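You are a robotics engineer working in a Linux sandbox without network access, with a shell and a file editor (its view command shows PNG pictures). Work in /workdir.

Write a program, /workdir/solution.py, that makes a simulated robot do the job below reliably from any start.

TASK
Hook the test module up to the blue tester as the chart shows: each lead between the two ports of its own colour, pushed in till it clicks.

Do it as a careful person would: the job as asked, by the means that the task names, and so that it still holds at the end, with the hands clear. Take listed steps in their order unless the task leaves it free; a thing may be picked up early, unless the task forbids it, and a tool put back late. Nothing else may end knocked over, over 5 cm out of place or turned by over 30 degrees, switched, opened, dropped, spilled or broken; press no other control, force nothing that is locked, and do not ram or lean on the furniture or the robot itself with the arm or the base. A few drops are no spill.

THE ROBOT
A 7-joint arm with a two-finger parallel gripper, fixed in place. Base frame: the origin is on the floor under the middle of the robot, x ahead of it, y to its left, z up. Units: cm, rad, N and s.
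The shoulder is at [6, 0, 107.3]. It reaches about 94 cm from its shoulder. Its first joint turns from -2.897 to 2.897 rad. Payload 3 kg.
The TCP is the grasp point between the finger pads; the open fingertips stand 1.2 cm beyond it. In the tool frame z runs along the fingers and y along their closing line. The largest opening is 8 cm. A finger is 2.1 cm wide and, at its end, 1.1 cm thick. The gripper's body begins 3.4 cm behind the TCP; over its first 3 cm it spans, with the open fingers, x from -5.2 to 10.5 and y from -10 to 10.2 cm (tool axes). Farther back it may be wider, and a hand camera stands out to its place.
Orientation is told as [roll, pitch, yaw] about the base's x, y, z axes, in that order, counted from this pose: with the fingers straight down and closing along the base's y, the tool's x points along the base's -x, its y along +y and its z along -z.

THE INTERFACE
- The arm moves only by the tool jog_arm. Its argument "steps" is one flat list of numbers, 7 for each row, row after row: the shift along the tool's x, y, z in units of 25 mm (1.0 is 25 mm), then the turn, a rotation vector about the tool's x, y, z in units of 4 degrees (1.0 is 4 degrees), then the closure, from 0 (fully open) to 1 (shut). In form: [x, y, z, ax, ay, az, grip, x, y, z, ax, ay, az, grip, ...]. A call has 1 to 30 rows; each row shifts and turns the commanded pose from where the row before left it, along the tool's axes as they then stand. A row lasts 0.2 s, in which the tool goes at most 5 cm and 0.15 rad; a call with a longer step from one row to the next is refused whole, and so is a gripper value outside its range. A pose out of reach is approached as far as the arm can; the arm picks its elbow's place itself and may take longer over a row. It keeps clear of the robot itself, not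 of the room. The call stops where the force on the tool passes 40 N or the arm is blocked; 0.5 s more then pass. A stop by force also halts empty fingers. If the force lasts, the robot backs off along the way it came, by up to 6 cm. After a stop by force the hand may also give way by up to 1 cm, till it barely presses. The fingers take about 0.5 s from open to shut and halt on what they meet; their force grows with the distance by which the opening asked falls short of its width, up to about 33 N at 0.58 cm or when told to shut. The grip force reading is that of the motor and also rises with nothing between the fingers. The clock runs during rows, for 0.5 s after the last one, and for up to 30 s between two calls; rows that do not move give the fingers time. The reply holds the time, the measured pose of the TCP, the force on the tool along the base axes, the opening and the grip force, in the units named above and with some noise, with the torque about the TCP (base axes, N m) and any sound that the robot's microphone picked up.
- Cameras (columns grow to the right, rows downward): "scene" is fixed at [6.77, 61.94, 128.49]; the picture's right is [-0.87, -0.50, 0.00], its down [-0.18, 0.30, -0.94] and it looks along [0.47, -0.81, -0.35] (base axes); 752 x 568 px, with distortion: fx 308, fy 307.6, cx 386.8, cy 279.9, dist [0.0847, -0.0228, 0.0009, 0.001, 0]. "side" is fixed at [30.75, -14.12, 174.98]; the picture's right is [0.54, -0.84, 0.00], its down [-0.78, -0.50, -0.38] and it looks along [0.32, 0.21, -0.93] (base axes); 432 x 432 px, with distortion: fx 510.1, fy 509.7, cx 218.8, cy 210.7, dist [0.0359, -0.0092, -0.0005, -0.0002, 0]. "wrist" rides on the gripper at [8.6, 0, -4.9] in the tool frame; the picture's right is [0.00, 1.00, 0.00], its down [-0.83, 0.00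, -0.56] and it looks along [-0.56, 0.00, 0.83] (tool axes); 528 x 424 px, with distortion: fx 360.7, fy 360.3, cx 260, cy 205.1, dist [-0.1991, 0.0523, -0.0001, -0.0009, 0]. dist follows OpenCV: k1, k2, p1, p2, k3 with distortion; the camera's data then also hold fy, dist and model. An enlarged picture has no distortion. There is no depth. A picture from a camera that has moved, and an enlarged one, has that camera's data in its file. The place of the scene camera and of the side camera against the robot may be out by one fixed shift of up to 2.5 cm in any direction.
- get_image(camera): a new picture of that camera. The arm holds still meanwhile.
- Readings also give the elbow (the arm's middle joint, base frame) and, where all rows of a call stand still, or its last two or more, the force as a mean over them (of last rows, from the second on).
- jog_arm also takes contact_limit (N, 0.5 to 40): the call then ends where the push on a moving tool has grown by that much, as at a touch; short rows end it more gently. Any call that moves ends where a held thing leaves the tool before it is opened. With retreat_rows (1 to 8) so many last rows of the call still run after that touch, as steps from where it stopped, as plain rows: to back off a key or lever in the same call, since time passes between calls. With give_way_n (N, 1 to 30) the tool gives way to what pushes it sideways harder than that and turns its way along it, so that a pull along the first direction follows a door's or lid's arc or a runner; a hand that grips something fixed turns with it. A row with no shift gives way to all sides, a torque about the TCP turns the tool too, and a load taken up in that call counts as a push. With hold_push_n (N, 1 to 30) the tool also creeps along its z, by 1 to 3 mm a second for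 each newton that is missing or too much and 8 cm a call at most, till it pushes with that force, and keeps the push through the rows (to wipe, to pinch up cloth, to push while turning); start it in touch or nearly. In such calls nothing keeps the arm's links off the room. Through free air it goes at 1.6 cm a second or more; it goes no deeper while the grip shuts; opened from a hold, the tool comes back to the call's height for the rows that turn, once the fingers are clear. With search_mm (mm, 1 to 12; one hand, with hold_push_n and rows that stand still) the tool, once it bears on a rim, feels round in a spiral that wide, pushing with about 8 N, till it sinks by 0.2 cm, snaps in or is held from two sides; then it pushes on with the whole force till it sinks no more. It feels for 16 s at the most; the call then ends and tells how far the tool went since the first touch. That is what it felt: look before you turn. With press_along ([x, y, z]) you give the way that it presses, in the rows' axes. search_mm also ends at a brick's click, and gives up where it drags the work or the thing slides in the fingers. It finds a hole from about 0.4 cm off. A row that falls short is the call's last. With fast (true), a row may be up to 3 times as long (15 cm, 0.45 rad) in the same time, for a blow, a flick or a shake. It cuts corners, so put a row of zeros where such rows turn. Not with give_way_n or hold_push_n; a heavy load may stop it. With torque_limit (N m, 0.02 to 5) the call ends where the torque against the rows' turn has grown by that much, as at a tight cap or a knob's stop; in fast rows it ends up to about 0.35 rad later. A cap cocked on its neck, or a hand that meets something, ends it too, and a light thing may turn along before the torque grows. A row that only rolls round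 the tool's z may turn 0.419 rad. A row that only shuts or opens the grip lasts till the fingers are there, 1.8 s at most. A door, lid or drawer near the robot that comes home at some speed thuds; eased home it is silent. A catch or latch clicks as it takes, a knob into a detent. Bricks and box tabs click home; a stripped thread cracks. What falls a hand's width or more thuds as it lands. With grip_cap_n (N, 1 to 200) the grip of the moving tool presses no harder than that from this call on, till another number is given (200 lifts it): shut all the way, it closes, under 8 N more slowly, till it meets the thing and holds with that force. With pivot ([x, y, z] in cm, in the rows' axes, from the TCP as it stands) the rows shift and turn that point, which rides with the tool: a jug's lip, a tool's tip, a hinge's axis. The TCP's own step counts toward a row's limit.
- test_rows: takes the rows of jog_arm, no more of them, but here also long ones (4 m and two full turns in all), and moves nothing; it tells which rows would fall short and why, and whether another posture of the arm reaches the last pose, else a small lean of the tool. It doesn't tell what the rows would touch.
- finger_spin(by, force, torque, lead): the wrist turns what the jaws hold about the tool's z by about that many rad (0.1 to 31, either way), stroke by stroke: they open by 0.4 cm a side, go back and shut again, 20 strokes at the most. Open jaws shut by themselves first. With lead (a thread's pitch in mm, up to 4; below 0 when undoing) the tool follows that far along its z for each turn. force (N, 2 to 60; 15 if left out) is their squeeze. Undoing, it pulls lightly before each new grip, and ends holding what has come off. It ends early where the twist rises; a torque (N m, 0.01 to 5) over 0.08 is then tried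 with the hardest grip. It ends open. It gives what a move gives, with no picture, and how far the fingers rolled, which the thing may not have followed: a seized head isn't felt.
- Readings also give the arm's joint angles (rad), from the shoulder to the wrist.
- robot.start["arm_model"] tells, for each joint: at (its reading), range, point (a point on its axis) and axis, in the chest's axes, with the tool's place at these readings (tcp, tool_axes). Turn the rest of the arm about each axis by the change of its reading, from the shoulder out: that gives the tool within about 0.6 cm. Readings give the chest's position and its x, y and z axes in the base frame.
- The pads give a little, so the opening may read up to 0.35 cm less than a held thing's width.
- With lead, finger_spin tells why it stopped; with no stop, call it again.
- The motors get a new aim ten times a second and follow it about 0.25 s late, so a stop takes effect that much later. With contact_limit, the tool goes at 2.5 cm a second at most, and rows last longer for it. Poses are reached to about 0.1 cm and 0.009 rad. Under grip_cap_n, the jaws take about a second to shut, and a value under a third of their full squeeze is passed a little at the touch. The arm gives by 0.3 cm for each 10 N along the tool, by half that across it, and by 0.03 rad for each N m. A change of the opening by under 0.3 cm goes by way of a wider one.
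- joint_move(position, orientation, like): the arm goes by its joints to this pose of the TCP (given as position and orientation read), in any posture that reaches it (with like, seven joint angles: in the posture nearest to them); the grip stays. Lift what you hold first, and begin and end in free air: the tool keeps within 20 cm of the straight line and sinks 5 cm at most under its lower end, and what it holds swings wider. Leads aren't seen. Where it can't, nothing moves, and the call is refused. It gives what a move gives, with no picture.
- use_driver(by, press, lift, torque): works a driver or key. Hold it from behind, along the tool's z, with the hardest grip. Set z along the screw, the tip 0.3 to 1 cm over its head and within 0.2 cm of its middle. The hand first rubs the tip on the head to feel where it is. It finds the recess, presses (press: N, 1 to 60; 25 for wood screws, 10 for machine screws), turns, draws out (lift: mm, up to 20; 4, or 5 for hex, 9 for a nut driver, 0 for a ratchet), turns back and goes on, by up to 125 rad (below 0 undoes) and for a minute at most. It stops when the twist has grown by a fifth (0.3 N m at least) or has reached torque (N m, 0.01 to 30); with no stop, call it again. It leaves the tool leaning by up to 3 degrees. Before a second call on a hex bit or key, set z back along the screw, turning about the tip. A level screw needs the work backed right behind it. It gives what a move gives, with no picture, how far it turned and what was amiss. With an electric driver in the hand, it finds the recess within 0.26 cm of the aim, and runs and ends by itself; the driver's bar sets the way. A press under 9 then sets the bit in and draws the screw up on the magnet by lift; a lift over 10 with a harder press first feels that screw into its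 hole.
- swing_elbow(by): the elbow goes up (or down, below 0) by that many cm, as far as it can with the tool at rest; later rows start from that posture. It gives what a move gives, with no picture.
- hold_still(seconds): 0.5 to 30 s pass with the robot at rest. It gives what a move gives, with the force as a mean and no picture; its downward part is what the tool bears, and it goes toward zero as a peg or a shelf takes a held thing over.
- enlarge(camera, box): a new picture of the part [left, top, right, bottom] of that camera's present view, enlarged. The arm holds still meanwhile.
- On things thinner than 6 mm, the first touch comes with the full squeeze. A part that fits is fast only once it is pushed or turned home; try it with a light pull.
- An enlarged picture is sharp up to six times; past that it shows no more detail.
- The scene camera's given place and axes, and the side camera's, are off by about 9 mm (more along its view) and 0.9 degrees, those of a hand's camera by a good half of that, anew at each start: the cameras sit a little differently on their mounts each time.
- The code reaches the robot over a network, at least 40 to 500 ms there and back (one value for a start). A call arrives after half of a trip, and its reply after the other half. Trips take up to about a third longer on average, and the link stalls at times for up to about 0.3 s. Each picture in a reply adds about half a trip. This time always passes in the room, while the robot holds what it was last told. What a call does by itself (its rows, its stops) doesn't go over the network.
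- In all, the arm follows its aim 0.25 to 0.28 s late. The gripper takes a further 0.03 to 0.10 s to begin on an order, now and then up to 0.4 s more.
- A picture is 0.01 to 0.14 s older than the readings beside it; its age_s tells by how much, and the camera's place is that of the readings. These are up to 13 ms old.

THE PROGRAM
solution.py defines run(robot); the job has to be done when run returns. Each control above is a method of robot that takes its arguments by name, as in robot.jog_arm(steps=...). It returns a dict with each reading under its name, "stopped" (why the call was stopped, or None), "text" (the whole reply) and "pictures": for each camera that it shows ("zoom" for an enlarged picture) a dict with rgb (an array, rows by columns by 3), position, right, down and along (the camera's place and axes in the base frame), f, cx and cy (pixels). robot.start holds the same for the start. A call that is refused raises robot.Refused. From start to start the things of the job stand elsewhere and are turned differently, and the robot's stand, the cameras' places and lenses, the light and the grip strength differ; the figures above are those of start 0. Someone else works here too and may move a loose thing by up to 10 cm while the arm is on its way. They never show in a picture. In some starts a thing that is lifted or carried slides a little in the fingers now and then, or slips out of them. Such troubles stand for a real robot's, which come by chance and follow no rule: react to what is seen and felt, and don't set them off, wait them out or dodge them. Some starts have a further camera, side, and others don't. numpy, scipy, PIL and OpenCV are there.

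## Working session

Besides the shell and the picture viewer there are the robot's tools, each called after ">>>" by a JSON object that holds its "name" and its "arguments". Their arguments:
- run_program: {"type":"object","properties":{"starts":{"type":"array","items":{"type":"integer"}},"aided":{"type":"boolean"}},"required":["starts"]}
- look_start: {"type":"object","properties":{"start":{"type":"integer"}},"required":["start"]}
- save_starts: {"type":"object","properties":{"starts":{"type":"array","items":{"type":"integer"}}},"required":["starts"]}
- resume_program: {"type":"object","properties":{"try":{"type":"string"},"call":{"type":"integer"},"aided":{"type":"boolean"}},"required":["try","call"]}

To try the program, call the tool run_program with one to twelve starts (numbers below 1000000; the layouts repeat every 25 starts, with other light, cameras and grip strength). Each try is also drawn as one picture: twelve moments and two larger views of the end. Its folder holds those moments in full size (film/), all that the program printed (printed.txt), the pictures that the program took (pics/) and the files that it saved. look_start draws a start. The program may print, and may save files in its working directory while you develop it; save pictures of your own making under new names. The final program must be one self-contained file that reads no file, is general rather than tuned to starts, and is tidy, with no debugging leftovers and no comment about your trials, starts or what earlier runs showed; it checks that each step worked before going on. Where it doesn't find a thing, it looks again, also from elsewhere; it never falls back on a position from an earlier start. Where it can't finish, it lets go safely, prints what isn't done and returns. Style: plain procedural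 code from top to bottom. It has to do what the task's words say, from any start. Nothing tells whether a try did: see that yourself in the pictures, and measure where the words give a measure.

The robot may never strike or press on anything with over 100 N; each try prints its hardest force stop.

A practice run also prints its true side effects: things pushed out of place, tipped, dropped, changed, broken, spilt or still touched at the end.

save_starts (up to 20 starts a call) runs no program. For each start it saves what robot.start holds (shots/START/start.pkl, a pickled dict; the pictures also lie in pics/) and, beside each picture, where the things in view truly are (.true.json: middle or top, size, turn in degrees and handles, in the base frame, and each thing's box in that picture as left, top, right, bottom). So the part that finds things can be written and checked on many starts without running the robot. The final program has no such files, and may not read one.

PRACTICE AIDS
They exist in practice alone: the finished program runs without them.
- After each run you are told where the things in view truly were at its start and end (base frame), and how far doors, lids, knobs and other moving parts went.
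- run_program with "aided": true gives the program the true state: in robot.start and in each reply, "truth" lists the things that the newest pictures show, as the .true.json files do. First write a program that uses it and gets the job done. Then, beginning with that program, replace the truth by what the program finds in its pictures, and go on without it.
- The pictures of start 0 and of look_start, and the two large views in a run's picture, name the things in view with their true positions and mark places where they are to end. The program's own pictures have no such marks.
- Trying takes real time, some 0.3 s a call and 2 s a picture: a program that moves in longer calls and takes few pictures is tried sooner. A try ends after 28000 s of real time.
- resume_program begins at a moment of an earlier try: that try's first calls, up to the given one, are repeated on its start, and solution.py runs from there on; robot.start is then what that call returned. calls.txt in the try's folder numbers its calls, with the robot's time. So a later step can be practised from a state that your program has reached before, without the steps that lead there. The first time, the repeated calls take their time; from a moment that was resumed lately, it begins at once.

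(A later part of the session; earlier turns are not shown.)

```bash
cd /workdir && sed -n 1,330p dev/p3.py
```

```text
# ---------------------------------------------------------------- room for the hand

@functools.lru_cache(maxsize=None)
def hand_points(opening):
    """Points over the surface of the fingers, the gripper's body and the camera, in tool axes."""
    fingers = [[x, side * (opening / 2 + share * (1.6 - 0.42 * z)), z]
               for side in (-1, 1) for x in (-1.05, 0.0, 1.05) for share in (0.0, 1.0) for z in (1.2, 0.3, -0.6, -2.0)]
    body = [[x, y, z] for x, z, half in HAND_EDGES for y in np.linspace(-half, half, 2 * int(half / 1.6) + 3)]
    return np.array(fingers + body)


def clearance(points, blocks):
    """The least gap between points and blocks; a block counts as reaching down to the bench."""
    if not blocks:
        return np.inf
    middles, axes, lows, highs = (np.array(part) for part in zip(*blocks))
    local = (points[None] - middles[:, None]) @ axes
    outside = np.maximum(lows[:, None] - local, local - highs[:, None])
    outside[..., 2] = local[..., 2] - highs[:, None, 2]
    deepest = np.maximum(np.maximum(outside[..., 0], outside[..., 1]), outside[..., 2]).min()
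    if deepest <= 0:
        return float(deepest)
    outside = np.maximum(outside, 0.0)
    return float(np.sqrt(np.einsum("bpi,bpi->bp", outside, outside).min()))


def gap_to_boxes(job, place):
    return clearance(np.r_[place[:2], job.bench][None], [box_block(box) for box in job.boxes.values()])


def gap_to_edge(job, place):
    return on_map(job, job.inland, [place])[0]


def other_plug_blocks(job, plug):
    others = [other for other in job.plugs if other.seen and (other.kind, other.colour) != (plug.kind, plug.colour)]
    return [block for other in others for block in body_and_pin(other)]


def way_is_clear(job, poses, points, margin=0.5):
    """Whether points that ride with the tool pass the boxes and seated plugs along these poses."""
    blocks = fixed_blocks(job)
    for (start, first), (end, last) in zip(poses, poses[1:]):
        turn = Rotation.from_matrix(first.T @ last).as_rotvec()
        count = int(np.linalg.norm(end - start) / 1.5 + np.linalg.norm(turn) / 0.12) + 2
        for share in np.linspace(0.0, 1.0, count):
            axes = first @ cv2.Rodrigues(turn * share)[0]
            if clearance(start + share * (end - start) + points @ axes.T, blocks) < margin:
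                return False
    return True


def in_reach(job, poses):
    return all(posture_for(job, *pose) is not None for pose in poses)


def times_failed(job, position, axes):
    """How often the hand has already come down in vain at about this pose."""
    return sum(np.linalg.norm(position - place) < 1.6 and np.trace(axes.T @ turn) > 2.96 for place, turn in job.failed)


# ---------------------------------------------------------------- planning

def nominal_hold(colour, tilt, behind):
    """Where the middle of a plug sits in the tool's axes when it was picked up from the bench."""
    depth = 1.2 * np.cos(np.radians(tilt)) + 1.05 * np.sin(np.radians(tilt)) + TIP_GAP - BODY_RADIUS[colour]
    return hand_axes(0.0, tilt).T @ [behind, 0.0, -depth]


def plan_seating(job, kind, colour, tilt, held, also_seated=()):
    """The hand's pose with a held plug home in its port, rolled about the plug as far as room demands."""
    box = job.boxes[kind]
    middle = seated_plug(job, kind, colour).middle
    blocks = [box_block(other) for other in job.boxes.values() if other is not box]
    blocks += [plug_block(seated_plug(job, *port)) for port in {*job.seated, *also_seated} - {(kind, colour)}]
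    seatings = []
    for lean in range(-36, 37, 3):
        axes = hand_axes(box.heading, tilt, lean)
        position = middle - axes @ held
        points = position + hand_points(2 * BODY_RADIUS[colour] + 0.6) @ axes.T
        room = min(clearance(points, blocks), clearance(points, [box_block(box)]) + 0.4,
                   points[:, 2].min() - job.bench - 0.3)
        seatings.append(SimpleNamespace(position=position, axes=axes, lean=lean, room=room,
                                        cost=0.02 * abs(lean) + 3.0 * max(0.0, 0.6 - room)))
    return min(seatings, key=lambda seating: seating.cost)


def port_grips(kind):
    """(cost, tilt, behind) of the grips for a box; only a well tilted hand clears the tall tester."""
    return ((0.0, 30.0, 0.8),) if kind == "tester" else ((0.0, 20.0, 0.6), (0.3, 30.0, 0.8), (0.3, 10.0, 0.6))


def would_block_a_port(job, port):
    """Whether a plug in this port would take the last room from a port that is still empty."""
    def room(other, also_seated):
        return max(plan_seating(job, *other, tilt, nominal_hold(other[1], tilt, behind), also_seated).room
                   for _, tilt, behind in port_grips(other[0]))
    inner = [other for other in (PORT_ORDER[0], PORT_ORDER[4]) if other != port and other not in job.seated]
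    return any(room(other, [port]) < min(0.4, room(other, []) - 0.1) for other in inner)


def make_grip(part, cost, turn, tilt, behind=None, place=None, heading=None):
    """A way to take hold of a plug's "body", its "boot" or its "lead", with the hand at `turn` to it.

    On a plug the TCP lies `behind` the middle of the body; a lead is taken at a `place` where it
    runs towards the plug with that `heading`.
    """
    return SimpleNamespace(part=part, cost=cost, turn=turn, tilt=tilt, behind=behind, place=place, heading=heading)


def plugging_grips(job, plug):
    """Grips with which a plug can be pushed home."""
    grips = []
    for cost, tilt, behind in port_grips(plug.kind):
        seating = plan_seating(job, plug.kind, plug.colour, tilt, nominal_hold(plug.colour, tilt, behind))
        grips += [make_grip("body", cost + seating.cost + 0.07 * abs(turn), turn, tilt, behind) for turn in (0, -8, 8, -16, 16)]
    least = min(grip.cost for grip in grips)
    for grip in grips:
        grip.cost -= least
    return [grip for grip in grips if grip.cost < 1.8]


def shifting_grips():
    """Grips on a plug that are good enough to lay it down somewhere else."""
    grips = []
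    for turn, flip, tilt in itertools.product((0, -15, 15, -30, 30), (0, 180), (4.0, 18.0, 28.0)):
        cost = 0.0012 * turn ** 2 + 0.015 * tilt + flip / 400
        grips.append(make_grip("body", cost, turn + flip, tilt, 0.0))
        if abs(turn) < 20:
            grips += [make_grip("body", cost + 0.25, turn + flip, tilt, behind) for behind in (0.8, -0.8)]
            grips += [make_grip("boot", cost + 1.2, turn + flip, tilt, 3.4)] * (tilt < 20)
    return grips


def try_grip(job, plug, grip, spare, fixed, loose):
    """The grasp that a grip gives with `spare` room between the fingers, with its cost; None if it does not fit."""
    radius = dict(body=BODY_RADIUS[plug.colour], boot=0.5, lead=0.45)[grip.part]
    skew = np.radians(abs(wrap(2 * grip.turn)) / 2)
    opening = round(2 * radius / np.cos(skew) + 2.1 * np.tan(skew) + spare, 1)
    if grip.part == "lead":
        position, tips = np.array(grip.place), job.bench
        axes = hand_axes(grip.heading + grip.turn, grip.tilt)
    else:
        position = plug_points(plug, [-grip.behind, 0.0, 0.0])
        tips = max(position[2] - BODY_RADIUS[plug.colour], job.bench) + TIP_GAP - 0.15 * (grip.part == "boot")
        axes = hand_axes(plug.heading + grip.turn, min(grip.tilt + plug.rise * np.cos(np.radians(grip.turn)), 33.0))
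    points = hand_points(opening) @ axes.T
    position[2] = tips - points[:, 2].min()
    room = min(clearance(points + position, fixed) - 0.3, clearance(points + position, loose))
    if room < 0:
        return None
    swept = position + np.array([[x, side * y, 1.2] for x in (-1.3, -0.6, 0.0, 0.6, 1.2) for side in (-1, 1)
                                 for y in np.linspace(radius, opening / 2 + 1.2, 6)]) @ axes.T
    lying = on_map(job, job.others_lying[plug.colour], swept).mean()
    hanging = on_map(job, job.others_hanging[plug.colour], swept).mean()
    cost = (grip.cost + 0.3 * (spare < 1.0) + 0.8 * max(0.0, 0.6 - room) + 2.5 * times_failed(job, position, axes)
            + (40.0 if grip.part == "lead" or plug.covered else 5.0) * lying + 40.0 * hanging)
    return SimpleNamespace(cost=cost, position=position, axes=axes, opening=opening, plug=plug, grip=grip)


def plan_grasp(job, plug, grips, alone=False):
    """The cheapest of these grips that has room, or None; `alone` takes any and ignores other loose plugs."""
    fixed = fixed_blocks(job)
    loose = [] if alone else other_plug_blocks(job, plug)
    best, unreachable = None, 0
    for grip, spare in itertools.product(sorted(grips, key=lambda grip: grip.cost), (1.8, 0.9)):
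        if unreachable > 60 or best and (alone or grip.cost >= best.cost):
            break
        grasp = try_grip(job, plug, grip, spare, fixed, loose)
        if grasp and (best is None or grasp.cost < best.cost):
            if in_reach(job, [(grasp.position + height * UP, grasp.axes) for height in (0.0, 9.0)]):
                best, best.grips = grasp, grips
            else:
                unreachable += 1
    return best


def plan_rest(job, grasp):
    """The hand's pose that lays a plug on a free place where it is easy to pick up again, or None."""
    plug = grasp.plug
    taken = (job.others_lying[plug.colour] > 0.5) | (job.others_hanging[plug.colour] > 0.5) | (job.inland < 2.0)
    free = cv2.distanceTransform((~taken).astype(np.uint8), cv2.DIST_L2, 5) * MAP_CELL
    lead = trace_lead(job, plug, 20)
    root = lead[-1][0] if len(lead) > 8 else plug_points(plug, [-20.0, 0.0, 0.0])
    span = np.linalg.norm(plug_points(plug, [-6.0, 0.0, 0.0]) - root)
    spots = map_points(job, BODY_RADIUS[plug.colour])[::8, ::8].reshape(-1, 3)
    spots = spots[np.linalg.norm(spots - plug.middle, axis=1) < 28.0]
    for port in ports_in_use(job, plug.colour):
        spots = spots[np.linalg.norm(spots - port, axis=1) < 46.0]
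    distance = np.linalg.norm(spots - plug.middle, axis=1)
    rests = []
    for heading in job.boxes[plug.kind].heading + np.arange(-100.0, 101.0, 20.0):
        gaps = np.min([on_map(job, free, spots + x * ahead(heading)) for x in (-2.5, -0.7, 1.5)], axis=0)
        tails = spots - 6.0 * ahead(heading) - root
        bend = np.abs(wrap(np.degrees(np.arctan2(tails[:, 1], tails[:, 0])) - heading))
        pull = np.linalg.norm(tails, axis=1) - span
        inland = np.minimum(on_map(job, job.inland, spots), on_map(job, job.inland, spots - 12.0 * ahead(heading)) + 2.0)
        costs = (1.2 * np.maximum(0.0, 3.6 - gaps) + 0.08 * np.abs(distance - 5.0) + 0.025 * bend
                 + np.maximum(0.05 * pull, -0.2 * pull) + 0.3 * np.maximum(0.0, 9.0 - inland))
        rests += [(costs[index], spots[index], heading) for index in np.flatnonzero(gaps > 1.2)]
    rests.sort(key=lambda rest: rest[0])
    fixed, loose = fixed_blocks(job), other_plug_blocks(job, plug)
    _, tilt, behind = port_grips(plug.kind)[0]
    held = nominal_hold(plug.colour, tilt, behind)
    unreachable = 0
    for cost, middle, heading in rests[:2500]:
        next_axes = hand_axes(heading, tilt)
        next_points = middle + (hand_points(4.0) - held) @ next_axes.T
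        if clearance(next_points, fixed) < 1.2 or clearance(next_points * [1, 1, 0], fixed[:2]) < 2.0:
            continue
        spin = frame(heading - plug.heading - wrap(2 * grasp.grip.turn) / 2)
        position, axes = middle + spin @ (grasp.position - plug.middle) + 0.15 * UP, spin @ grasp.axes
        points = position + hand_points(grasp.opening) @ axes.T
        if clearance(points, fixed) < 0.6 or clearance(np.vstack([points, next_points]), loose) < 0.1:
            continue
        if in_reach(job, [(position, axes), (middle + 9.0 * UP, next_axes)]) and wrist_can_turn(job, grasp, position, axes):
            return SimpleNamespace(cost=cost, position=position, axes=axes)
        unreachable += 1
        if unreachable > 40:
            break
    return None


def wrist_can_turn(job, grasp, position, axes):
    """Whether the last joint gets from the grasp to this pose the short way round."""
    start, end = posture_for(job, grasp.position, grasp.axes), posture_for(job, position, axes)
    return start is not None and end is not None and abs(start[6] - end[6]) < np.pi


def plan_plugging(job, plug):
    grasp = plan_grasp(job, plug, plugging_grips(job, plug))
    if grasp is None or not wrist_can_turn(job, grasp, port_place(job.boxes[plug.kind], plug.colour),
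                                           hand_axes(job.boxes[plug.kind].heading, grasp.grip.tilt)):
        return None
    grasp.cost += 3.0 * plug.covered
    return grasp


def plan_shift(job, plug):
    grasps = [plan_grasp(job, plug, [grip for grip in shifting_grips() if flipped == (abs(grip.turn) > 90)])
              for flipped in (False, True)]
    for grasp in sorted(filter(None, grasps), key=lambda grasp: grasp.cost):
        rest = plan_rest(job, grasp)
        if rest:
            grasp.cost += 0.3 * rest.cost
            return grasp
    return None


def plan_haul(job, plug):
    """A grasp on a plug's lead and a pull that draws the plug into the open, or None."""
    grips = [make_grip("lead", 0.08 * index + 0.02 * (abs(turn) + tilt) + flip / 400 + 0.2 * max(0.0, 4.0 - gap_to_edge(job, place)),
                       turn + flip, tilt, place=place, heading=heading + 180.0)
             for index, (place, heading) in list(enumerate(trace_lead(job, plug, 36)))[2::2]
             if all(np.linalg.norm(place - port) > 15.0 for port in ports_in_use(job, plug.colour))
             for turn in (0, -20, 20) for flip in (0, 180) for tilt in (3.0, 18.0)]
    grasp = plan_grasp(job, plug, grips)
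    if grasp is None:
        return None
    wanted = np.clip(np.linalg.norm(grasp.grip.place - plug.middle) + 2.0, 8.0, 16.0) if plug.seen else 15.0
    points = hand_points(grasp.opening)
    pulls = []
    for share, swing in itertools.product((1.0, 0.7, 0.4), (0, -25, 25, -50, 50, -75, 75)):
        end = grasp.position - share * wanted * ahead(grasp.grip.heading + swing) + 0.6 * UP
        cost = (3.0 * (1.0 - share) + 0.01 * abs(swing) + 0.3 * max(0.0, 9.0 - gap_to_edge(job, end))
                + 0.15 * max(0.0, 16.0 - gap_to_boxes(job, end)))
        pulls.append((cost, end, frame(0.6 * swing) @ grasp.axes))
    for cost, end, axes in sorted(pulls, key=lambda pull: pull[0]):
        grasp.poses = [(0.75 * grasp.position + 0.25 * end + 6.0 * UP, grasp.axes), (end + 5.0 * UP, axes), (end, axes)]
        if (way_is_clear(job, [(grasp.position, grasp.axes)] + grasp.poses, points, 0.25)
                and clearance(end + points @ axes.T, other_plug_blocks(job, plug)) > 0
                and wrist_can_turn(job, grasp, end, axes)):
            grasp.cost += 0.5 * cost
            return grasp
    return None


def plan_rake(job, plug):
    """A stroke of the shut fingers that draws a plug's lead away from the boxes, or None.

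    The hand rights itself on the way, as fingers that lean over a lead would wedge it on the bench.
    """
    fixed = fixed_blocks(job)
    loose = [block for other in job.plugs if other.seen for block in body_and_pin(other)]
    box = min(job.boxes.values(), key=lambda box: clearance(plug.middle[None], [box_block(box)]))
    hooks = [(1.0, plug_points(plug, [-0.8, 0.0, 0.0]), plug.heading, BODY_RADIUS[plug.colour])] * plug.seen
    hooks += [(0.13 * abs(index - 1), place, heading, LEAD_RADIUS)
              for index, (place, heading) in enumerate(trace_lead(job, plug, 30))]
    shut = hand_points(0.0)
    strokes = []
    for (hook_cost, place, lead_heading, radius), swing in itertools.product(hooks, (0, -30, 30, -60, 60)):
        way = ahead(box.heading + 180.0 + swing)
        across = leftward(lead_heading) * np.sign(leftward(lead_heading) @ way)
        lengths = [length for length in range(4, 14) if gap_to_edge(job, place + length * way) > 8.0]
        if across @ way < 0.6 or not lengths:
            continue
        length = next((length for length in lengths if gap_to_boxes(job, place + length * way) > 14.0), lengths[-1])
        swept = [place + x * way + y * np.cross(UP, way) for x in np.arange(-3.0, length, 0.5) for y in (-1.2, 0.0, 1.2)]
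        cost = (hook_cost + 0.008 * abs(swing) + 2.0 * (1.0 - across @ way)
                + 0.1 * on_map(job, job.others_lying[plug.colour], swept).sum()
                + 0.5 * on_map(job, job.others_hanging[plug.colour], swept).sum())
        strokes += [(cost + 0.005 * abs(turn) + 0.012 * tilt + 0.7 - gap, place, radius + gap, length + gap, way, across, turn, tilt)
                    for turn in (0, -30, 30) for tilt in (5.0, 14.0, 23.0, 31.0) for gap in (0.7, 0.2)]
    best = None
    for cost, place, offset, length, way, across, turn, tilt in sorted(strokes, key=lambda stroke: stroke[0]):
        if best and cost >= best.cost:
            break
        poses = []
        for distance, steepness in ((0.0, tilt), (min(0.13 * tilt, 3.5), 5.0), (length, 5.0)):
            axes = hand_axes(box.heading + turn, steepness)
            tips = shut[shut[:, 2] > 1.0] @ axes.T
            low = tips[:, 2].min()
            position = place + distance * way - (np.max(tips @ across - 0.5 * (tips[:, 2] - low)) + offset) * across
            poses.append((np.r_[position[:2], job.bench + 0.12 - low], axes))
        points = poses[0][0] + shut @ poses[0][1].T
        cost += 2.0 * times_failed(job, *poses[0])
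        if ((best is None or cost < best.cost) and clearance(points, fixed) > 0.1 and clearance(points, loose) > 0
                and way_is_clear(job, poses, shut, 0.1) and in_reach(job, poses)):
            best = SimpleNamespace(cost=cost, poses=poses, way=way, plug=plug)
    return best


# ---------------------------------------------------------------- handling the plugs

def rise_clear(job, height=20.0):
    if job.tcp[2] < job.bench + height - 0.5:
        go(job, np.r_[job.aim[0][:2], job.bench + height], job.aim[1])
```

```bash
cd /workdir && sed -n 331,660p dev/p3.py; cat dev/p9.py dev/dbg.py dev/util.py dev/maps.py
```

```text
def let_go(job, opening, way=UP):
    set_opening(job, opening)
    go(job, job.aim[0] + 2.5 * way, job.aim[1], step=1.5)
    rise_clear(job)


def is_holding(job, grasp):
    width = 2 * BODY_RADIUS[grasp.plug.colour]
    least, most = dict(body=(width - 0.32, width + 0.12), boot=(0.06, 1.2), lead=(0.06, 0.75))[grasp.grip.part]
    return least < job.reply["opening"] < most


def hover(job, position, axes, opening):
    """Bring the hand high over a pose, turned a little less far if the wrist demands it."""
    for turn in (0.0, 15.0, -15.0, 30.0, -30.0):
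        if in_reach(job, [(position + 21.0 * UP, frame(turn) @ axes)]):
            arrived = travel(job, position + 21.0 * UP, frame(turn) @ axes)
            job.grip = 1.0 - opening / 8.0
            return arrived
    return False


def close_in(job, grasp):
    """Look at a plug twice on the way down to it; returns the grasp planned anew, or None if it is gone."""
    rough = plug = grasp.plug
    grips = [grip for grip in grasp.grips if abs(wrap(grip.turn - grasp.grip.turn)) < 20.0]
    views = []
    for height, slack in ((9.0, (2.0, 2.0, 0.05, 20.0, 1.0)), (4.0, (2.0, 2.0, 0.15, 20.0, 5.0))):
        job.grip = 1.0 - grasp.opening / 8.0
        if not go(job, grasp.position + height * UP, grasp.axes, step=3.0):
            return None
        views.append(photograph(job))
        guess = make_plug(plug.colour, np.r_[plug.middle[:2], rough.middle[2]], plug.heading)
        plug = fit_plug(job, views, guess, slack)
        print(f'  look q{plug.quality:.2f} d{((plug.middle-rough.middle)@frame(plug.heading)).round(2)} h{plug.heading-rough.heading:.1f} r{plug.rise:.1f}')  # DBG
        if len(views) == 2 and abs(plug.middle[2] - rough.middle[2]) < 0.17 and abs(plug.rise) < 6.0:
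            plug = fit_plug(job, views, guess, (2.0, 2.0, 0.01, 20.0, 0.05))
        plug.kind, plug.covered = rough.kind, rough.covered
        grasp = plan_grasp(job, plug, grips) if plug.quality > 0.45 else None
        if grasp is None:
            return None
    return grasp


def take_hold(job, grasp):
    """Come down on a plug or its lead and shut the fingers; returns the grasp as made, or None."""
    if not hover(job, grasp.position, grasp.axes, grasp.opening):
        return None
    if grasp.grip.part != "lead":
        grasp = close_in(job, grasp)
    elif not go(job, grasp.position + 6.0 * UP, grasp.axes, step=3.0):
        return None
    if grasp is None:
        return None
    if abs(job.reply["opening"] - grasp.opening) > 0.2:
        set_opening(job, grasp.opening)
    above = grasp.position + 2.4 * UP
    if not go(job, above, grasp.axes, step=1.0, contact_limit=8.0):
        print('  early touch', (job.tcp - grasp.position).round(2), job.reply['wrist_force'])  # DBG
        return None
    trim(job, above, grasp.axes)
    if go(job, job.aim[0] - 2.4 * UP, job.aim[1], step=0.4, contact_limit=5.0):
        trim(job, grasp.position, grasp.axes, 0.14)
    elif job.tcp[2] > grasp.position[2] + 0.25:
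        print('  touch', (job.tcp - grasp.position).round(2), job.reply['wrist_force'], grasp.grip.turn, grasp.grip.tilt, grasp.opening)  # DBG
        return None
    set_opening(job, 0.0)
    print(f'  grip {job.reply["opening"]} {((job.tcp-grasp.position)@frame(grasp.plug.heading)).round(2)} F{job.reply["wrist_force"]} c{grasp.cost:.1f} {grasp.grip.part} turn {grasp.grip.turn} tilt {grasp.grip.tilt} op {grasp.opening} cov {grasp.plug.covered}')  # DBG
    if not is_holding(job, grasp):
        set_opening(job, grasp.opening)
        return None
    return grasp


def pick_up(job, plan):
    """Take hold as planned and note how the plug sits in the hand; a pose that fails is remembered."""
    grasp = take_hold(job, plan)
    if grasp is None:
        job.failed.append((plan.position, plan.axes))
        return None
    plug = grasp.plug
    grasp.held = job.axes.T @ (plug.middle - job.tcp) * [1.0, 0.0, 1.0]
    grasp.tilt = np.degrees(np.arcsin(-job.axes[2, 0])) - plug.rise
    grasp.plug_axes = job.axes.T @ frame(plug.heading + wrap(2 * grasp.grip.turn) / 2, plug.rise)
    return grasp


def carry(job, grasp, position, axes):
    """Take a held plug to just over a pose, as low as the boxes allow; returns whether it got there."""
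    _, _, low, high = plug_block(grasp.plug)
    points = np.vstack([hand_points(2.0), grasp.held + np.array(list(itertools.product(*zip(low, high)))) @ grasp.plug_axes.T])
    backward = -job.aim[1] @ grasp.plug_axes[:, 0]
    if grasp.plug.covered:
        grasp.plug.covered = False
        drawn_back = job.aim[0] + 5.0 * backward + 0.4 * UP
        if way_is_clear(job, [job.aim, (drawn_back, job.aim[1])], points, 0.2):
            go(job, drawn_back, job.aim[1], step=1.0, contact_limit=6.0)
    for height, slack in itertools.product((9.0, 11.0, 14.0, 17.0), (1.5, 0.0)):
        level = job.bench + height
        poses = [(np.r_[(job.aim[0] + slack * backward)[:2], level], job.aim[1]), (np.r_[position[:2], level], axes)]
        if way_is_clear(job, poses, points) and way_is_clear(job, [job.aim, poses[0]], points, 0.1):
            break
    arrived = follow(job, poses, step=2.0, contact_limit=6.0)
    if not arrived and not job.reply["stopped"]:
        take_reading(job, job.robot.swing_elbow(by=25.0))
        arrived = follow(job, poses[1:], step=2.0, contact_limit=6.0)
    print(f'  carry h{height} {arrived} {str(job.reply["stopped"])[:60]} {job.reply["opening"]} F{job.reply["wrist_force"]}')  # DBG
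    return arrived and is_holding(job, grasp)


def lay_down(job, grasp, rest=None):
    """Lay a held plug on the bench, at a planned place or else where it was picked up."""
    origin = SimpleNamespace(position=grasp.position + 0.15 * UP, axes=grasp.axes)
    for place in filter(None, (rest, origin)):
        if is_holding(job, grasp) and carry(job, grasp, place.position, place.axes):
            break
    if is_holding(job, grasp):
        go(job, np.r_[job.aim[0][:2], place.position[2]], job.aim[1], step=0.5, contact_limit=4.0)
    let_go(job, grasp.opening)


def shift(job, grasp):
    """Move a plug to a place where it can be gripped well."""
    grasp = pick_up(job, grasp)
    if grasp:
        lay_down(job, grasp, plan_rest(job, grasp))


def haul(job, grasp):
    """Draw a plug into the open by its lead."""
    if pick_up(job, grasp):
        if not follow(job, grasp.poses, step=1.0, contact_limit=5.0):
            print('  haul stopped', (job.tcp - grasp.poses[-1][0]).round(1), job.reply['opening'])  # DBG
            go(job, np.r_[job.tcp[:2], grasp.poses[-1][0][2]], job.axes, step=0.5, contact_limit=4.0)
        let_go(job, grasp.opening)


def rake(job, stroke):
    """Draw a lead away from a box with the shut fingers."""
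    start, axes = stroke.poses[0]
    job.failed.append((start, axes))
    if not hover(job, start, axes, 0.0) or not go(job, start + 13.0 * UP, axes):
        return
    trim(job, start + 13.0 * UP, axes)
    go(job, job.aim[0] - 13.0 * UP, job.aim[1], step=0.5, contact_limit=5.0)
    print('  rake down', ((job.tcp - start)@frame(job.heading)).round(2), bool(job.reply['stopped']), round(np.degrees(np.arcsin(-axes[2,0]))), (stroke.poses[-1][0]-start).round(0))  # DBG
    if job.tcp[2] < start[2] + 0.7:
        follow(job, stroke.poses[1:], step=0.5, contact_limit=6.0)
        print('  rake end', ((job.tcp - stroke.poses[-1][0])@frame(job.heading)).round(2), bool(job.reply['stopped']), job.reply['wrist_force'])  # DBG
    go(job, job.aim[0] - 0.4 * stroke.way * (np.linalg.norm(job.tcp - start) > 2.0) + 1.5 * UP, job.aim[1])


def push_home(job, box, home, pin):
    """Push the held plug in until the TCP is at `home`; returns whether it clicked."""
    way = ahead(box.heading)

    def short():
        return (home - job.tcp) @ way

    job.snaps = 0
    go(job, job.aim[0] + (short() - 0.6) * way, job.aim[1], step=0.3, contact_limit=8.0)
    print(f'  push1 short {short():.2f} {bool(job.reply["stopped"])} snaps {job.snaps}', end='')  # DBG
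    if short() < pin - 0.1:
        go(job, job.aim[0] + (short() + 0.9) * way, job.aim[1], step=0.2, contact_limit=22.0)
        print(f'  push2 short {short():.2f} {bool(job.reply["stopped"])} snaps {job.snaps}', end='')  # DBG
    if not job.snaps:
        send_rows(job, [[0, 0, 0, 0, 0, 0, job.grip]] * 4, hold_push_n=22.0, search_mm=4.0,
                  press_along=(job.axes.T @ way).tolist())
        job.aim = (job.tcp, job.axes)
        print(f'  search {((job.tcp-home)@frame(box.heading)).round(2)} snaps {job.snaps} op {job.reply["opening"]}', end='')  # DBG
    print()  # DBG
    return job.snaps > 0


def leave_port(job, box, colour):
    away = -job.axes[:, 2] + (job.axes[:, 2] @ ahead(box.heading) - 0.1) * ahead(box.heading)
    let_go(job, 2 * BODY_RADIUS[colour] + 1.0, away / np.linalg.norm(away))


def plug_in(job, grasp):
    """Pick a plug up and push it into its port; if that fails, lay it down again."""
    grasp = pick_up(job, grasp)
    if grasp is None:
        return
    plug, box = grasp.plug, job.boxes[grasp.plug.kind]
    pin = PIN_LENGTH[plug.colour]
    seating = plan_seating(job, plug.kind, plug.colour, grasp.tilt, grasp.held)
    if seating.lean or seating.room < .6: print(f'  seating lean {seating.lean} room {seating.room:.2f}')  # DBG
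    ready = seating.position - (pin + 0.9) * ahead(box.heading)
    if carry(job, grasp, ready, seating.axes) and go(job, ready, seating.axes, step=0.5, contact_limit=8.0):
        trim(job, ready, seating.axes, 0.05)
        photograph(job)  # DBG
        note(job, 'held', (plug.colour, plug.kind, grasp.held, grasp.tilt, job.tcp, job.axes))  # DBG
        if is_holding(job, grasp) and push_home(job, box, seating.position, pin):
            job.seated.add((plug.kind, plug.colour))
            leave_port(job, box, plug.colour)
            return
        go(job, ready, seating.axes, step=0.5)
    print('  failed at', ((job.tcp-ready)@frame(box.heading)).round(2), str(job.reply['stopped'])[:80], job.reply['opening'])  # DBG
    lay_down(job, grasp)


def push_again(job, kind, plug):
    """Grip a plug that stands out of its port and push it home."""
    box = job.boxes[kind]
    seating = min((plan_seating(job, kind, plug.colour, tilt, nominal_hold(plug.colour, tilt, behind))
                   for _, tilt, behind in port_grips(kind)), key=lambda seating: seating.cost)
    position = seating.position + plug.middle - seated_plug(job, kind, plug.colour).middle
    above = position + 3.0 * hand_axes(box.heading, 0.0, seating.lean) @ [0.0, 0.0, -1.0]
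    rise_clear(job)
    if hover(job, above - 4.0 * UP, seating.axes, 2 * BODY_RADIUS[plug.colour] + 1.4):
        if go(job, above + 8.0 * UP, seating.axes) and follow(
                job, [(above, seating.axes), (position, seating.axes)], step=0.5, contact_limit=5.0):
            trim(job, position, seating.axes)
            set_opening(job, 0.0)
            push_home(job, box, seating.position, np.inf)
        leave_port(job, box, plug.colour)


# ---------------------------------------------------------------- the job

def assign_boxes(job):
    """Send the end of a lead that lies more to the left to the box on the left."""
    left = leftward(job.heading)
    kinds = sorted(job.boxes, key=lambda kind: -job.boxes[kind].middle @ left)
    for colour in COLOURS:
        ends = sorted((plug for plug in job.plugs if plug.colour == colour), key=lambda plug: -plug.middle @ left)
        free = [kind for kind in kinds if (kind, colour) not in job.seated]
        if len(ends) < len(free) and ends and (plug_points(ends[0], [12.0, 0.0, 0.0]) - job.centre) @ left < 0:
            free.reverse()
        for plug, kind in zip(ends, free):
            plug.kind = kind


def survey(job):
    """Photograph the bench until every loose plug is found; stand-ins take the place of those that are not."""
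    rise_clear(job)
    views = []
    for opening, stations in ((8.0, ((10, 21, 0, -12, 44), (10, -21, 0, -12, 44))),
                              (0.0, ((5, 0, 0, -12, 40),)),
                              (0.0, ((5, 38, 0, -15, 42), (5, -38, 0, -15, 42))),
                              (8.0, ((14, 16, 50, -10, 34), (14, -16, -50, -10, 34)))):
        if abs(job.reply["opening"] - opening) > 0.5:
            set_opening(job, opening)
        stations = sorted(stations, key=lambda station: -station[1] * ((job.tcp - job.centre) @ leftward(job.heading)))
        for back, left, turn, tilt, distance in stations:
            target = job.centre - back * ahead(job.heading) + left * leftward(job.heading)
            view = look_at(job, target, job.heading + turn, tilt, distance, travel)
            if view:
                views.append(view)
        if views and read_bench(job, views):
            break
    if not views:
        raise GiveUp("the bench could not be looked at")
    for colour in COLOURS:
        if sum(plug.colour == colour for plug in job.plugs) + len(ports_in_use(job, colour)) < 2:
            job.plugs += filter(None, [guess_plug(job, colour)])
    assign_boxes(job)


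def check_ports(job):
    """Look at each row of ports and note which hold a plug; returns the plugs that are not home."""
    standing_out = []
    for kind, box in job.boxes.items():
        rise_clear(job)
        unseen, looks = list(COLOURS), 0
        for left, tilt, distance in ((0, -27, 28), (0, -14, 27), (7, -5, 26), (-7, -5, 26), (0, 8, 26)):
            target = box.middle + left * leftward(box.heading) - 1.5 * ahead(box.heading)
            view = look_at(job, target, box.heading, tilt, distance, travel) if unseen else None
            if view is None:
                continue
            looks += 1
            for colour in list(unseen):
                home = seated_plug(job, kind, colour)
                plug = fit_plug(job, [view], home, (1.0, 0.1, 0.1, 1.0, 1.0))
                out = (home.middle - plug.middle) @ ahead(box.heading)
                print(f'  check {kind[0]}-{colour} q{plug.quality:.2f} out {out:.2f}', end='')  # DBG
                if plug.quality > 0.5:
                    unseen.remove(colour)
                    if out > 0.3:
                        standing_out.append((kind, plug))
        print()  # DBG
        if not looks:
            raise GiveUp(f"the ports of the {kind} could not be looked at")
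        job.seated -= {(kind, colour) for colour in unseen}
    return standing_out


def next_move(job):
    """The most pressing thing to do next, as (action, plan), or None; a lower rank goes first.

    A port waits while a plug lies hemmed in close to it, as filling it would bar the way there.
    """
    ready = [plug.seen and plan_grasp(job, plug, plugging_grips(job, plug), alone=True) for plug in job.plugs]
    hemmed = [plug for plug, grasp in zip(job.plugs, ready) if not grasp and gap_to_boxes(job, plug.middle) < 9.0]
    options = []
    for plug, grasp in zip(job.plugs, ready):
        port = (plug.kind, plug.colour)
        rank = 0.7 * PORT_ORDER.index(port) - 1.5 * (port == PORT_ORDER[0])
        rank -= 0.4 * max(0.0, 7.0 - gap_to_edge(job, plug.middle))
        if grasp:
            place = port_place(job.boxes[plug.kind], plug.colour)
            rank += 14.0 * would_block_a_port(job, port)
            rank += 7.0 * any(np.linalg.norm(other.middle - place) < 18.0 for other in hemmed)
            moves = [(0.0, plug_in, plan_plugging), (3.0, shift, plan_shift), (5.0, haul, plan_haul), (10.0, rake, plan_rake)]
        elif plug.seen:
            moves = [(-0.5, shift, plan_shift), (0.0, haul, plan_haul), (1.0, rake, plan_rake)]
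        else:
            moves = [(3.0, haul, plan_haul), (5.0, rake, plan_rake)]
        options += [(rank + delay + 2.0 * job.tries[action, plug.kind, plug.colour], action, planner, plug)
                    for delay, action, planner in moves]
    best, best_rank = None, np.inf
    for rank, action, planner, plug in sorted(options, key=lambda option: option[0]):
        plan = planner(job, plug) if rank < best_rank else None
        if rank < best_rank: print(f'   opt {action.__name__[:2]} {plug.kind[0]}-{plug.colour} {rank:.1f}+{plan.cost if plan else np.inf:.1f}', end='')  # DBG
        if plan and rank + plan.cost < best_rank:
            best, best_rank = (action, plan), rank + plan.cost
    print()  # DBG
    return best


def new_job(robot):
    job = SimpleNamespace(robot=robot, grip=0.0, snaps=0, bench=0.0, mount=np.zeros(6), boxes={}, seated=set(),
                          plugs=[], tries=collections.Counter(), failed=[])
    take_reading(job, robot.start)
    job.aim = (job.tcp, job.axes)
    picture = robot.start["pictures"]["wrist"]
    job.camera_place = job.axes.T @ (picture["position"] - job.tcp)
    job.camera_along = job.axes.T @ picture["along"]
    return job


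def connect_leads(job):
    """Look, make the most pressing move and look again, until every plug is seen to be home."""
    for _ in range(MOST_MOVES):
        if len(job.seated) == len(PORT_ORDER):
            standing_out = check_ports(job)
            if not standing_out and len(job.seated) == len(PORT_ORDER):
                return
            for kind, plug in standing_out:
                push_again(job, kind, plug)
            continue
        survey(job)
        dump(job, _)  # DBG
        move = next_move(job)
        if move is None:
            raise GiveUp("no loose plug can be found and reached")
        action, plan = move
        print(_, action.__name__, plan.plug.colour, plan.plug.kind, 't', job.reply['time'], sum(p.seen for p in job.plugs), '/', 8 - len(job.seated))  # DBG
        job.tries[action, plan.plug.kind, plan.plug.colour] += 1
        action(job, plan)
    raise GiveUp("too many attempts")


def clear_off(job):
    """Set down whatever is still in the fingers and lift the hand away."""
    job.aim = (job.tcp, job.axes)
    if job.grip == 1.0 and job.reply["opening"] > 0.06:
        go(job, np.r_[job.tcp[:2], job.bench + 2.2], job.axes, step=0.5, contact_limit=4.0)
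        let_go(job, 3.5)
    rise_clear(job, 24.0)


def run(robot):
    job = new_job(robot)
    quiet()  # DBG
    try:
        search_boxes(job)
        measure_boxes(job)
        connect_leads(job)
        loud('All done', job.reply['time'], sum(job.tries.values()))  # DBG
        print("All four leads are plugged in.")
    except (GiveUp, robot.Refused) as reason:
        missing = [f"{colour} in the {kind}" for kind, colour in PORT_ORDER if (kind, colour) not in job.seated]
        loud('NOT done', reason, missing)  # DBG
        print(f"Not done ({reason}). Not plugged in: {', '.join(missing) or 'none, but not all checked'}.")
    clear_off(job)


import builtins, pickle
_log = []
def print(*a, **k):
    if _log:
        builtins.print(*a, **k, file=_log[0], flush=True)
    else:
        builtins.print(*a, **k)
def quiet():
    _log.append(open('log.txt', 'w'))
def loud(*a):
    builtins.print(*a)
_notes = []
def note(job, name, value):
    _notes.append((name, job.reply['time'], value)); pickle.dump(_notes, open('notes.pkl', 'wb'))
def drawmap(job):
    m=job.map; im=np.zeros(m['red'].shape+(3,))
    for k,c in dict(bench=(90,130,90),red=(0,0,255),yellow=(0,230,230),blue=(255,100,0)).items(): im+=m[k][...,None]*np.array(c)
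    im+=((m['seen']==0)*70)[...,None]; im+=np.max(list(job.others_hanging.values()),axis=0)[...,None]*np.array([90,0,90]); im=np.clip(im,0,255).astype(np.uint8)
    for c,ax,lo,hi in fixed_blocks(job)+[plug_block(p) for p in job.plugs]:
        a=map_cells(job,c+np.array([[lo[0],lo[1],0],[hi[0],lo[1],0],[hi[0],hi[1],0],[lo[0],hi[1],0]])@ax.T); cv2.polylines(im,[a.round().astype(np.int32)],True,(255,255,255),1)
    return im[::-1,::-1][30:400,60:820].copy()
def dump(job, step):
    cv2.imwrite(f'map{step:02d}.png',drawmap(job))
    h=lambda m:{k:(v*255).astype(np.uint8) if k!='seen' else v.astype(np.float16) for k,v in m.items()}
    import gzip
    pickle.dump(dict(mount=job.mount,boxes=job.boxes,seated=job.seated,plugs=job.plugs,failed=job.failed,tries={(k[0].__name__,)+k[1:]:v for k,v in job.tries.items()},map=h(job.map),hang=h(job.others_hanging),inland=job.inland.astype(np.float16)),gzip.open(f'state{step:02d}.pkl.gz','wb',1))
import json,pickle,glob,cv2,numpy as np
def load(f):
    p=json.load(open(f[:-4]+'.json')); p={k:(np.array(v) if isinstance(v,list) else v) for k,v in p.items()}
    p['rgb']=cv2.imread(f)[:,:,::-1].copy(); return p
def start(i): return pickle.load(open(f'/workdir/shots/{i}/start.pkl','rb'))
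def loadview(S,job,f,opening=8.0):
    p=load(f); v=S.develop(p)
    A=np.stack([[0,1,0],[-.827,0,-.562],[-.562,0,.827]],1); v.tool=v.axes@A.T; v.tcp=v.place-v.tool@np.array([8.6,0,-4.9]); v.opening=opening; v.file=f
    return v
def truth(i):
    th={}
    for f in glob.glob(f'/workdir/shots/{i%25}/pics/*true.json'):
        for t in json.load(open(f))['things']: th[(t['name'],tuple(t['centre']))]=t
    return list(th.values())
def drawmap(S,job,extra=()):
    m=job.map; im=np.zeros(m['red'].shape+(3,))
    for k,c in dict(bench=(90,130,90),red=(0,0,255),yellow=(0,230,230),blue=(255,100,0)).items(): im+=m[k][...,None]*np.array(c)
    im+=((m['seen']==0)*70)[...,None]; im+=m['black'][...,None]*np.array([120,0,120]); im=np.clip(im,0,255).astype(np.uint8)
    for p in job.plugs:
        a=S.map_cells(job,S.plug_points(p,[[-1.7,-1,0],[1.7,-1,0],[3,0,0],[1.7,1,0],[-1.7,1,0]])); cv2.polylines(im,[a.round().astype(np.int32)],True,(255,255,255),1)
        for q,h in S.trace_lead(job,p,25): cv2.circle(im,tuple(S.map_cells(job,q).round().astype(int)),1,(255,255,255),-1)
    return im[::-1,::-1].copy()
def load_state(S,d,step):
    import gzip,collections,types
    i=int(d.rstrip('/').split('start')[1]); job=S.new_job(types.SimpleNamespace(start=start(i%25)))
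    st=pickle.load(gzip.open(f'{d}/state{step:02d}.pkl.gz')); job.mount=st['mount']; job.boxes=st['boxes']; job.seated=st['seated']; job.plugs=st['plugs']; S.set_station(job)
    f=lambda m:{k:(v/255 if k!='seen' else v).astype(np.float32) for k,v in m.items()}
    job.map=f(st['map']); job.others_hanging=f(st['hang']); job.inland=st['inland'].astype(np.float32)
    job.others_lying={c:np.max([job.map[o] for o in S.COLOURS if o!=c],axis=0) for c in S.COLOURS}
    job.tries=collections.Counter({(getattr(S,k[0]),)+k[1:]:v for k,v in st['tries'].items()})
    job.failed=st.get('failed',[])
    for q in job.plugs: q.seen=getattr(q,'seen',True)
    return job
import cv2,numpy as np,glob,sys
d=sys.argv[1]; sel=[int(a) for a in sys.argv[2:]]
fs=sorted(glob.glob(d+'/map*.png')); ims=[]
for f in fs:
    i=int(f[-6:-4])
    if sel and i not in sel: continue
    im=cv2.imread(f); 
    if len(sel)==0 or len(sel)>6: im=cv2.resize(im,None,fx=.66,fy=.66,interpolation=cv2.INTER_AREA)
    cv2.putText(im,str(i),(5,25),0,.8,(255,255,255),2); ims.append(im)
c=3 if ims[0].shape[1]<600 else 2
while len(ims)%c: ims.append(ims[0]*0)
cv2.imwrite('/tmp/m.png',np.vstack([np.hstack(ims[j:j+c]) for j in range(0,len(ims),c)]))
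```

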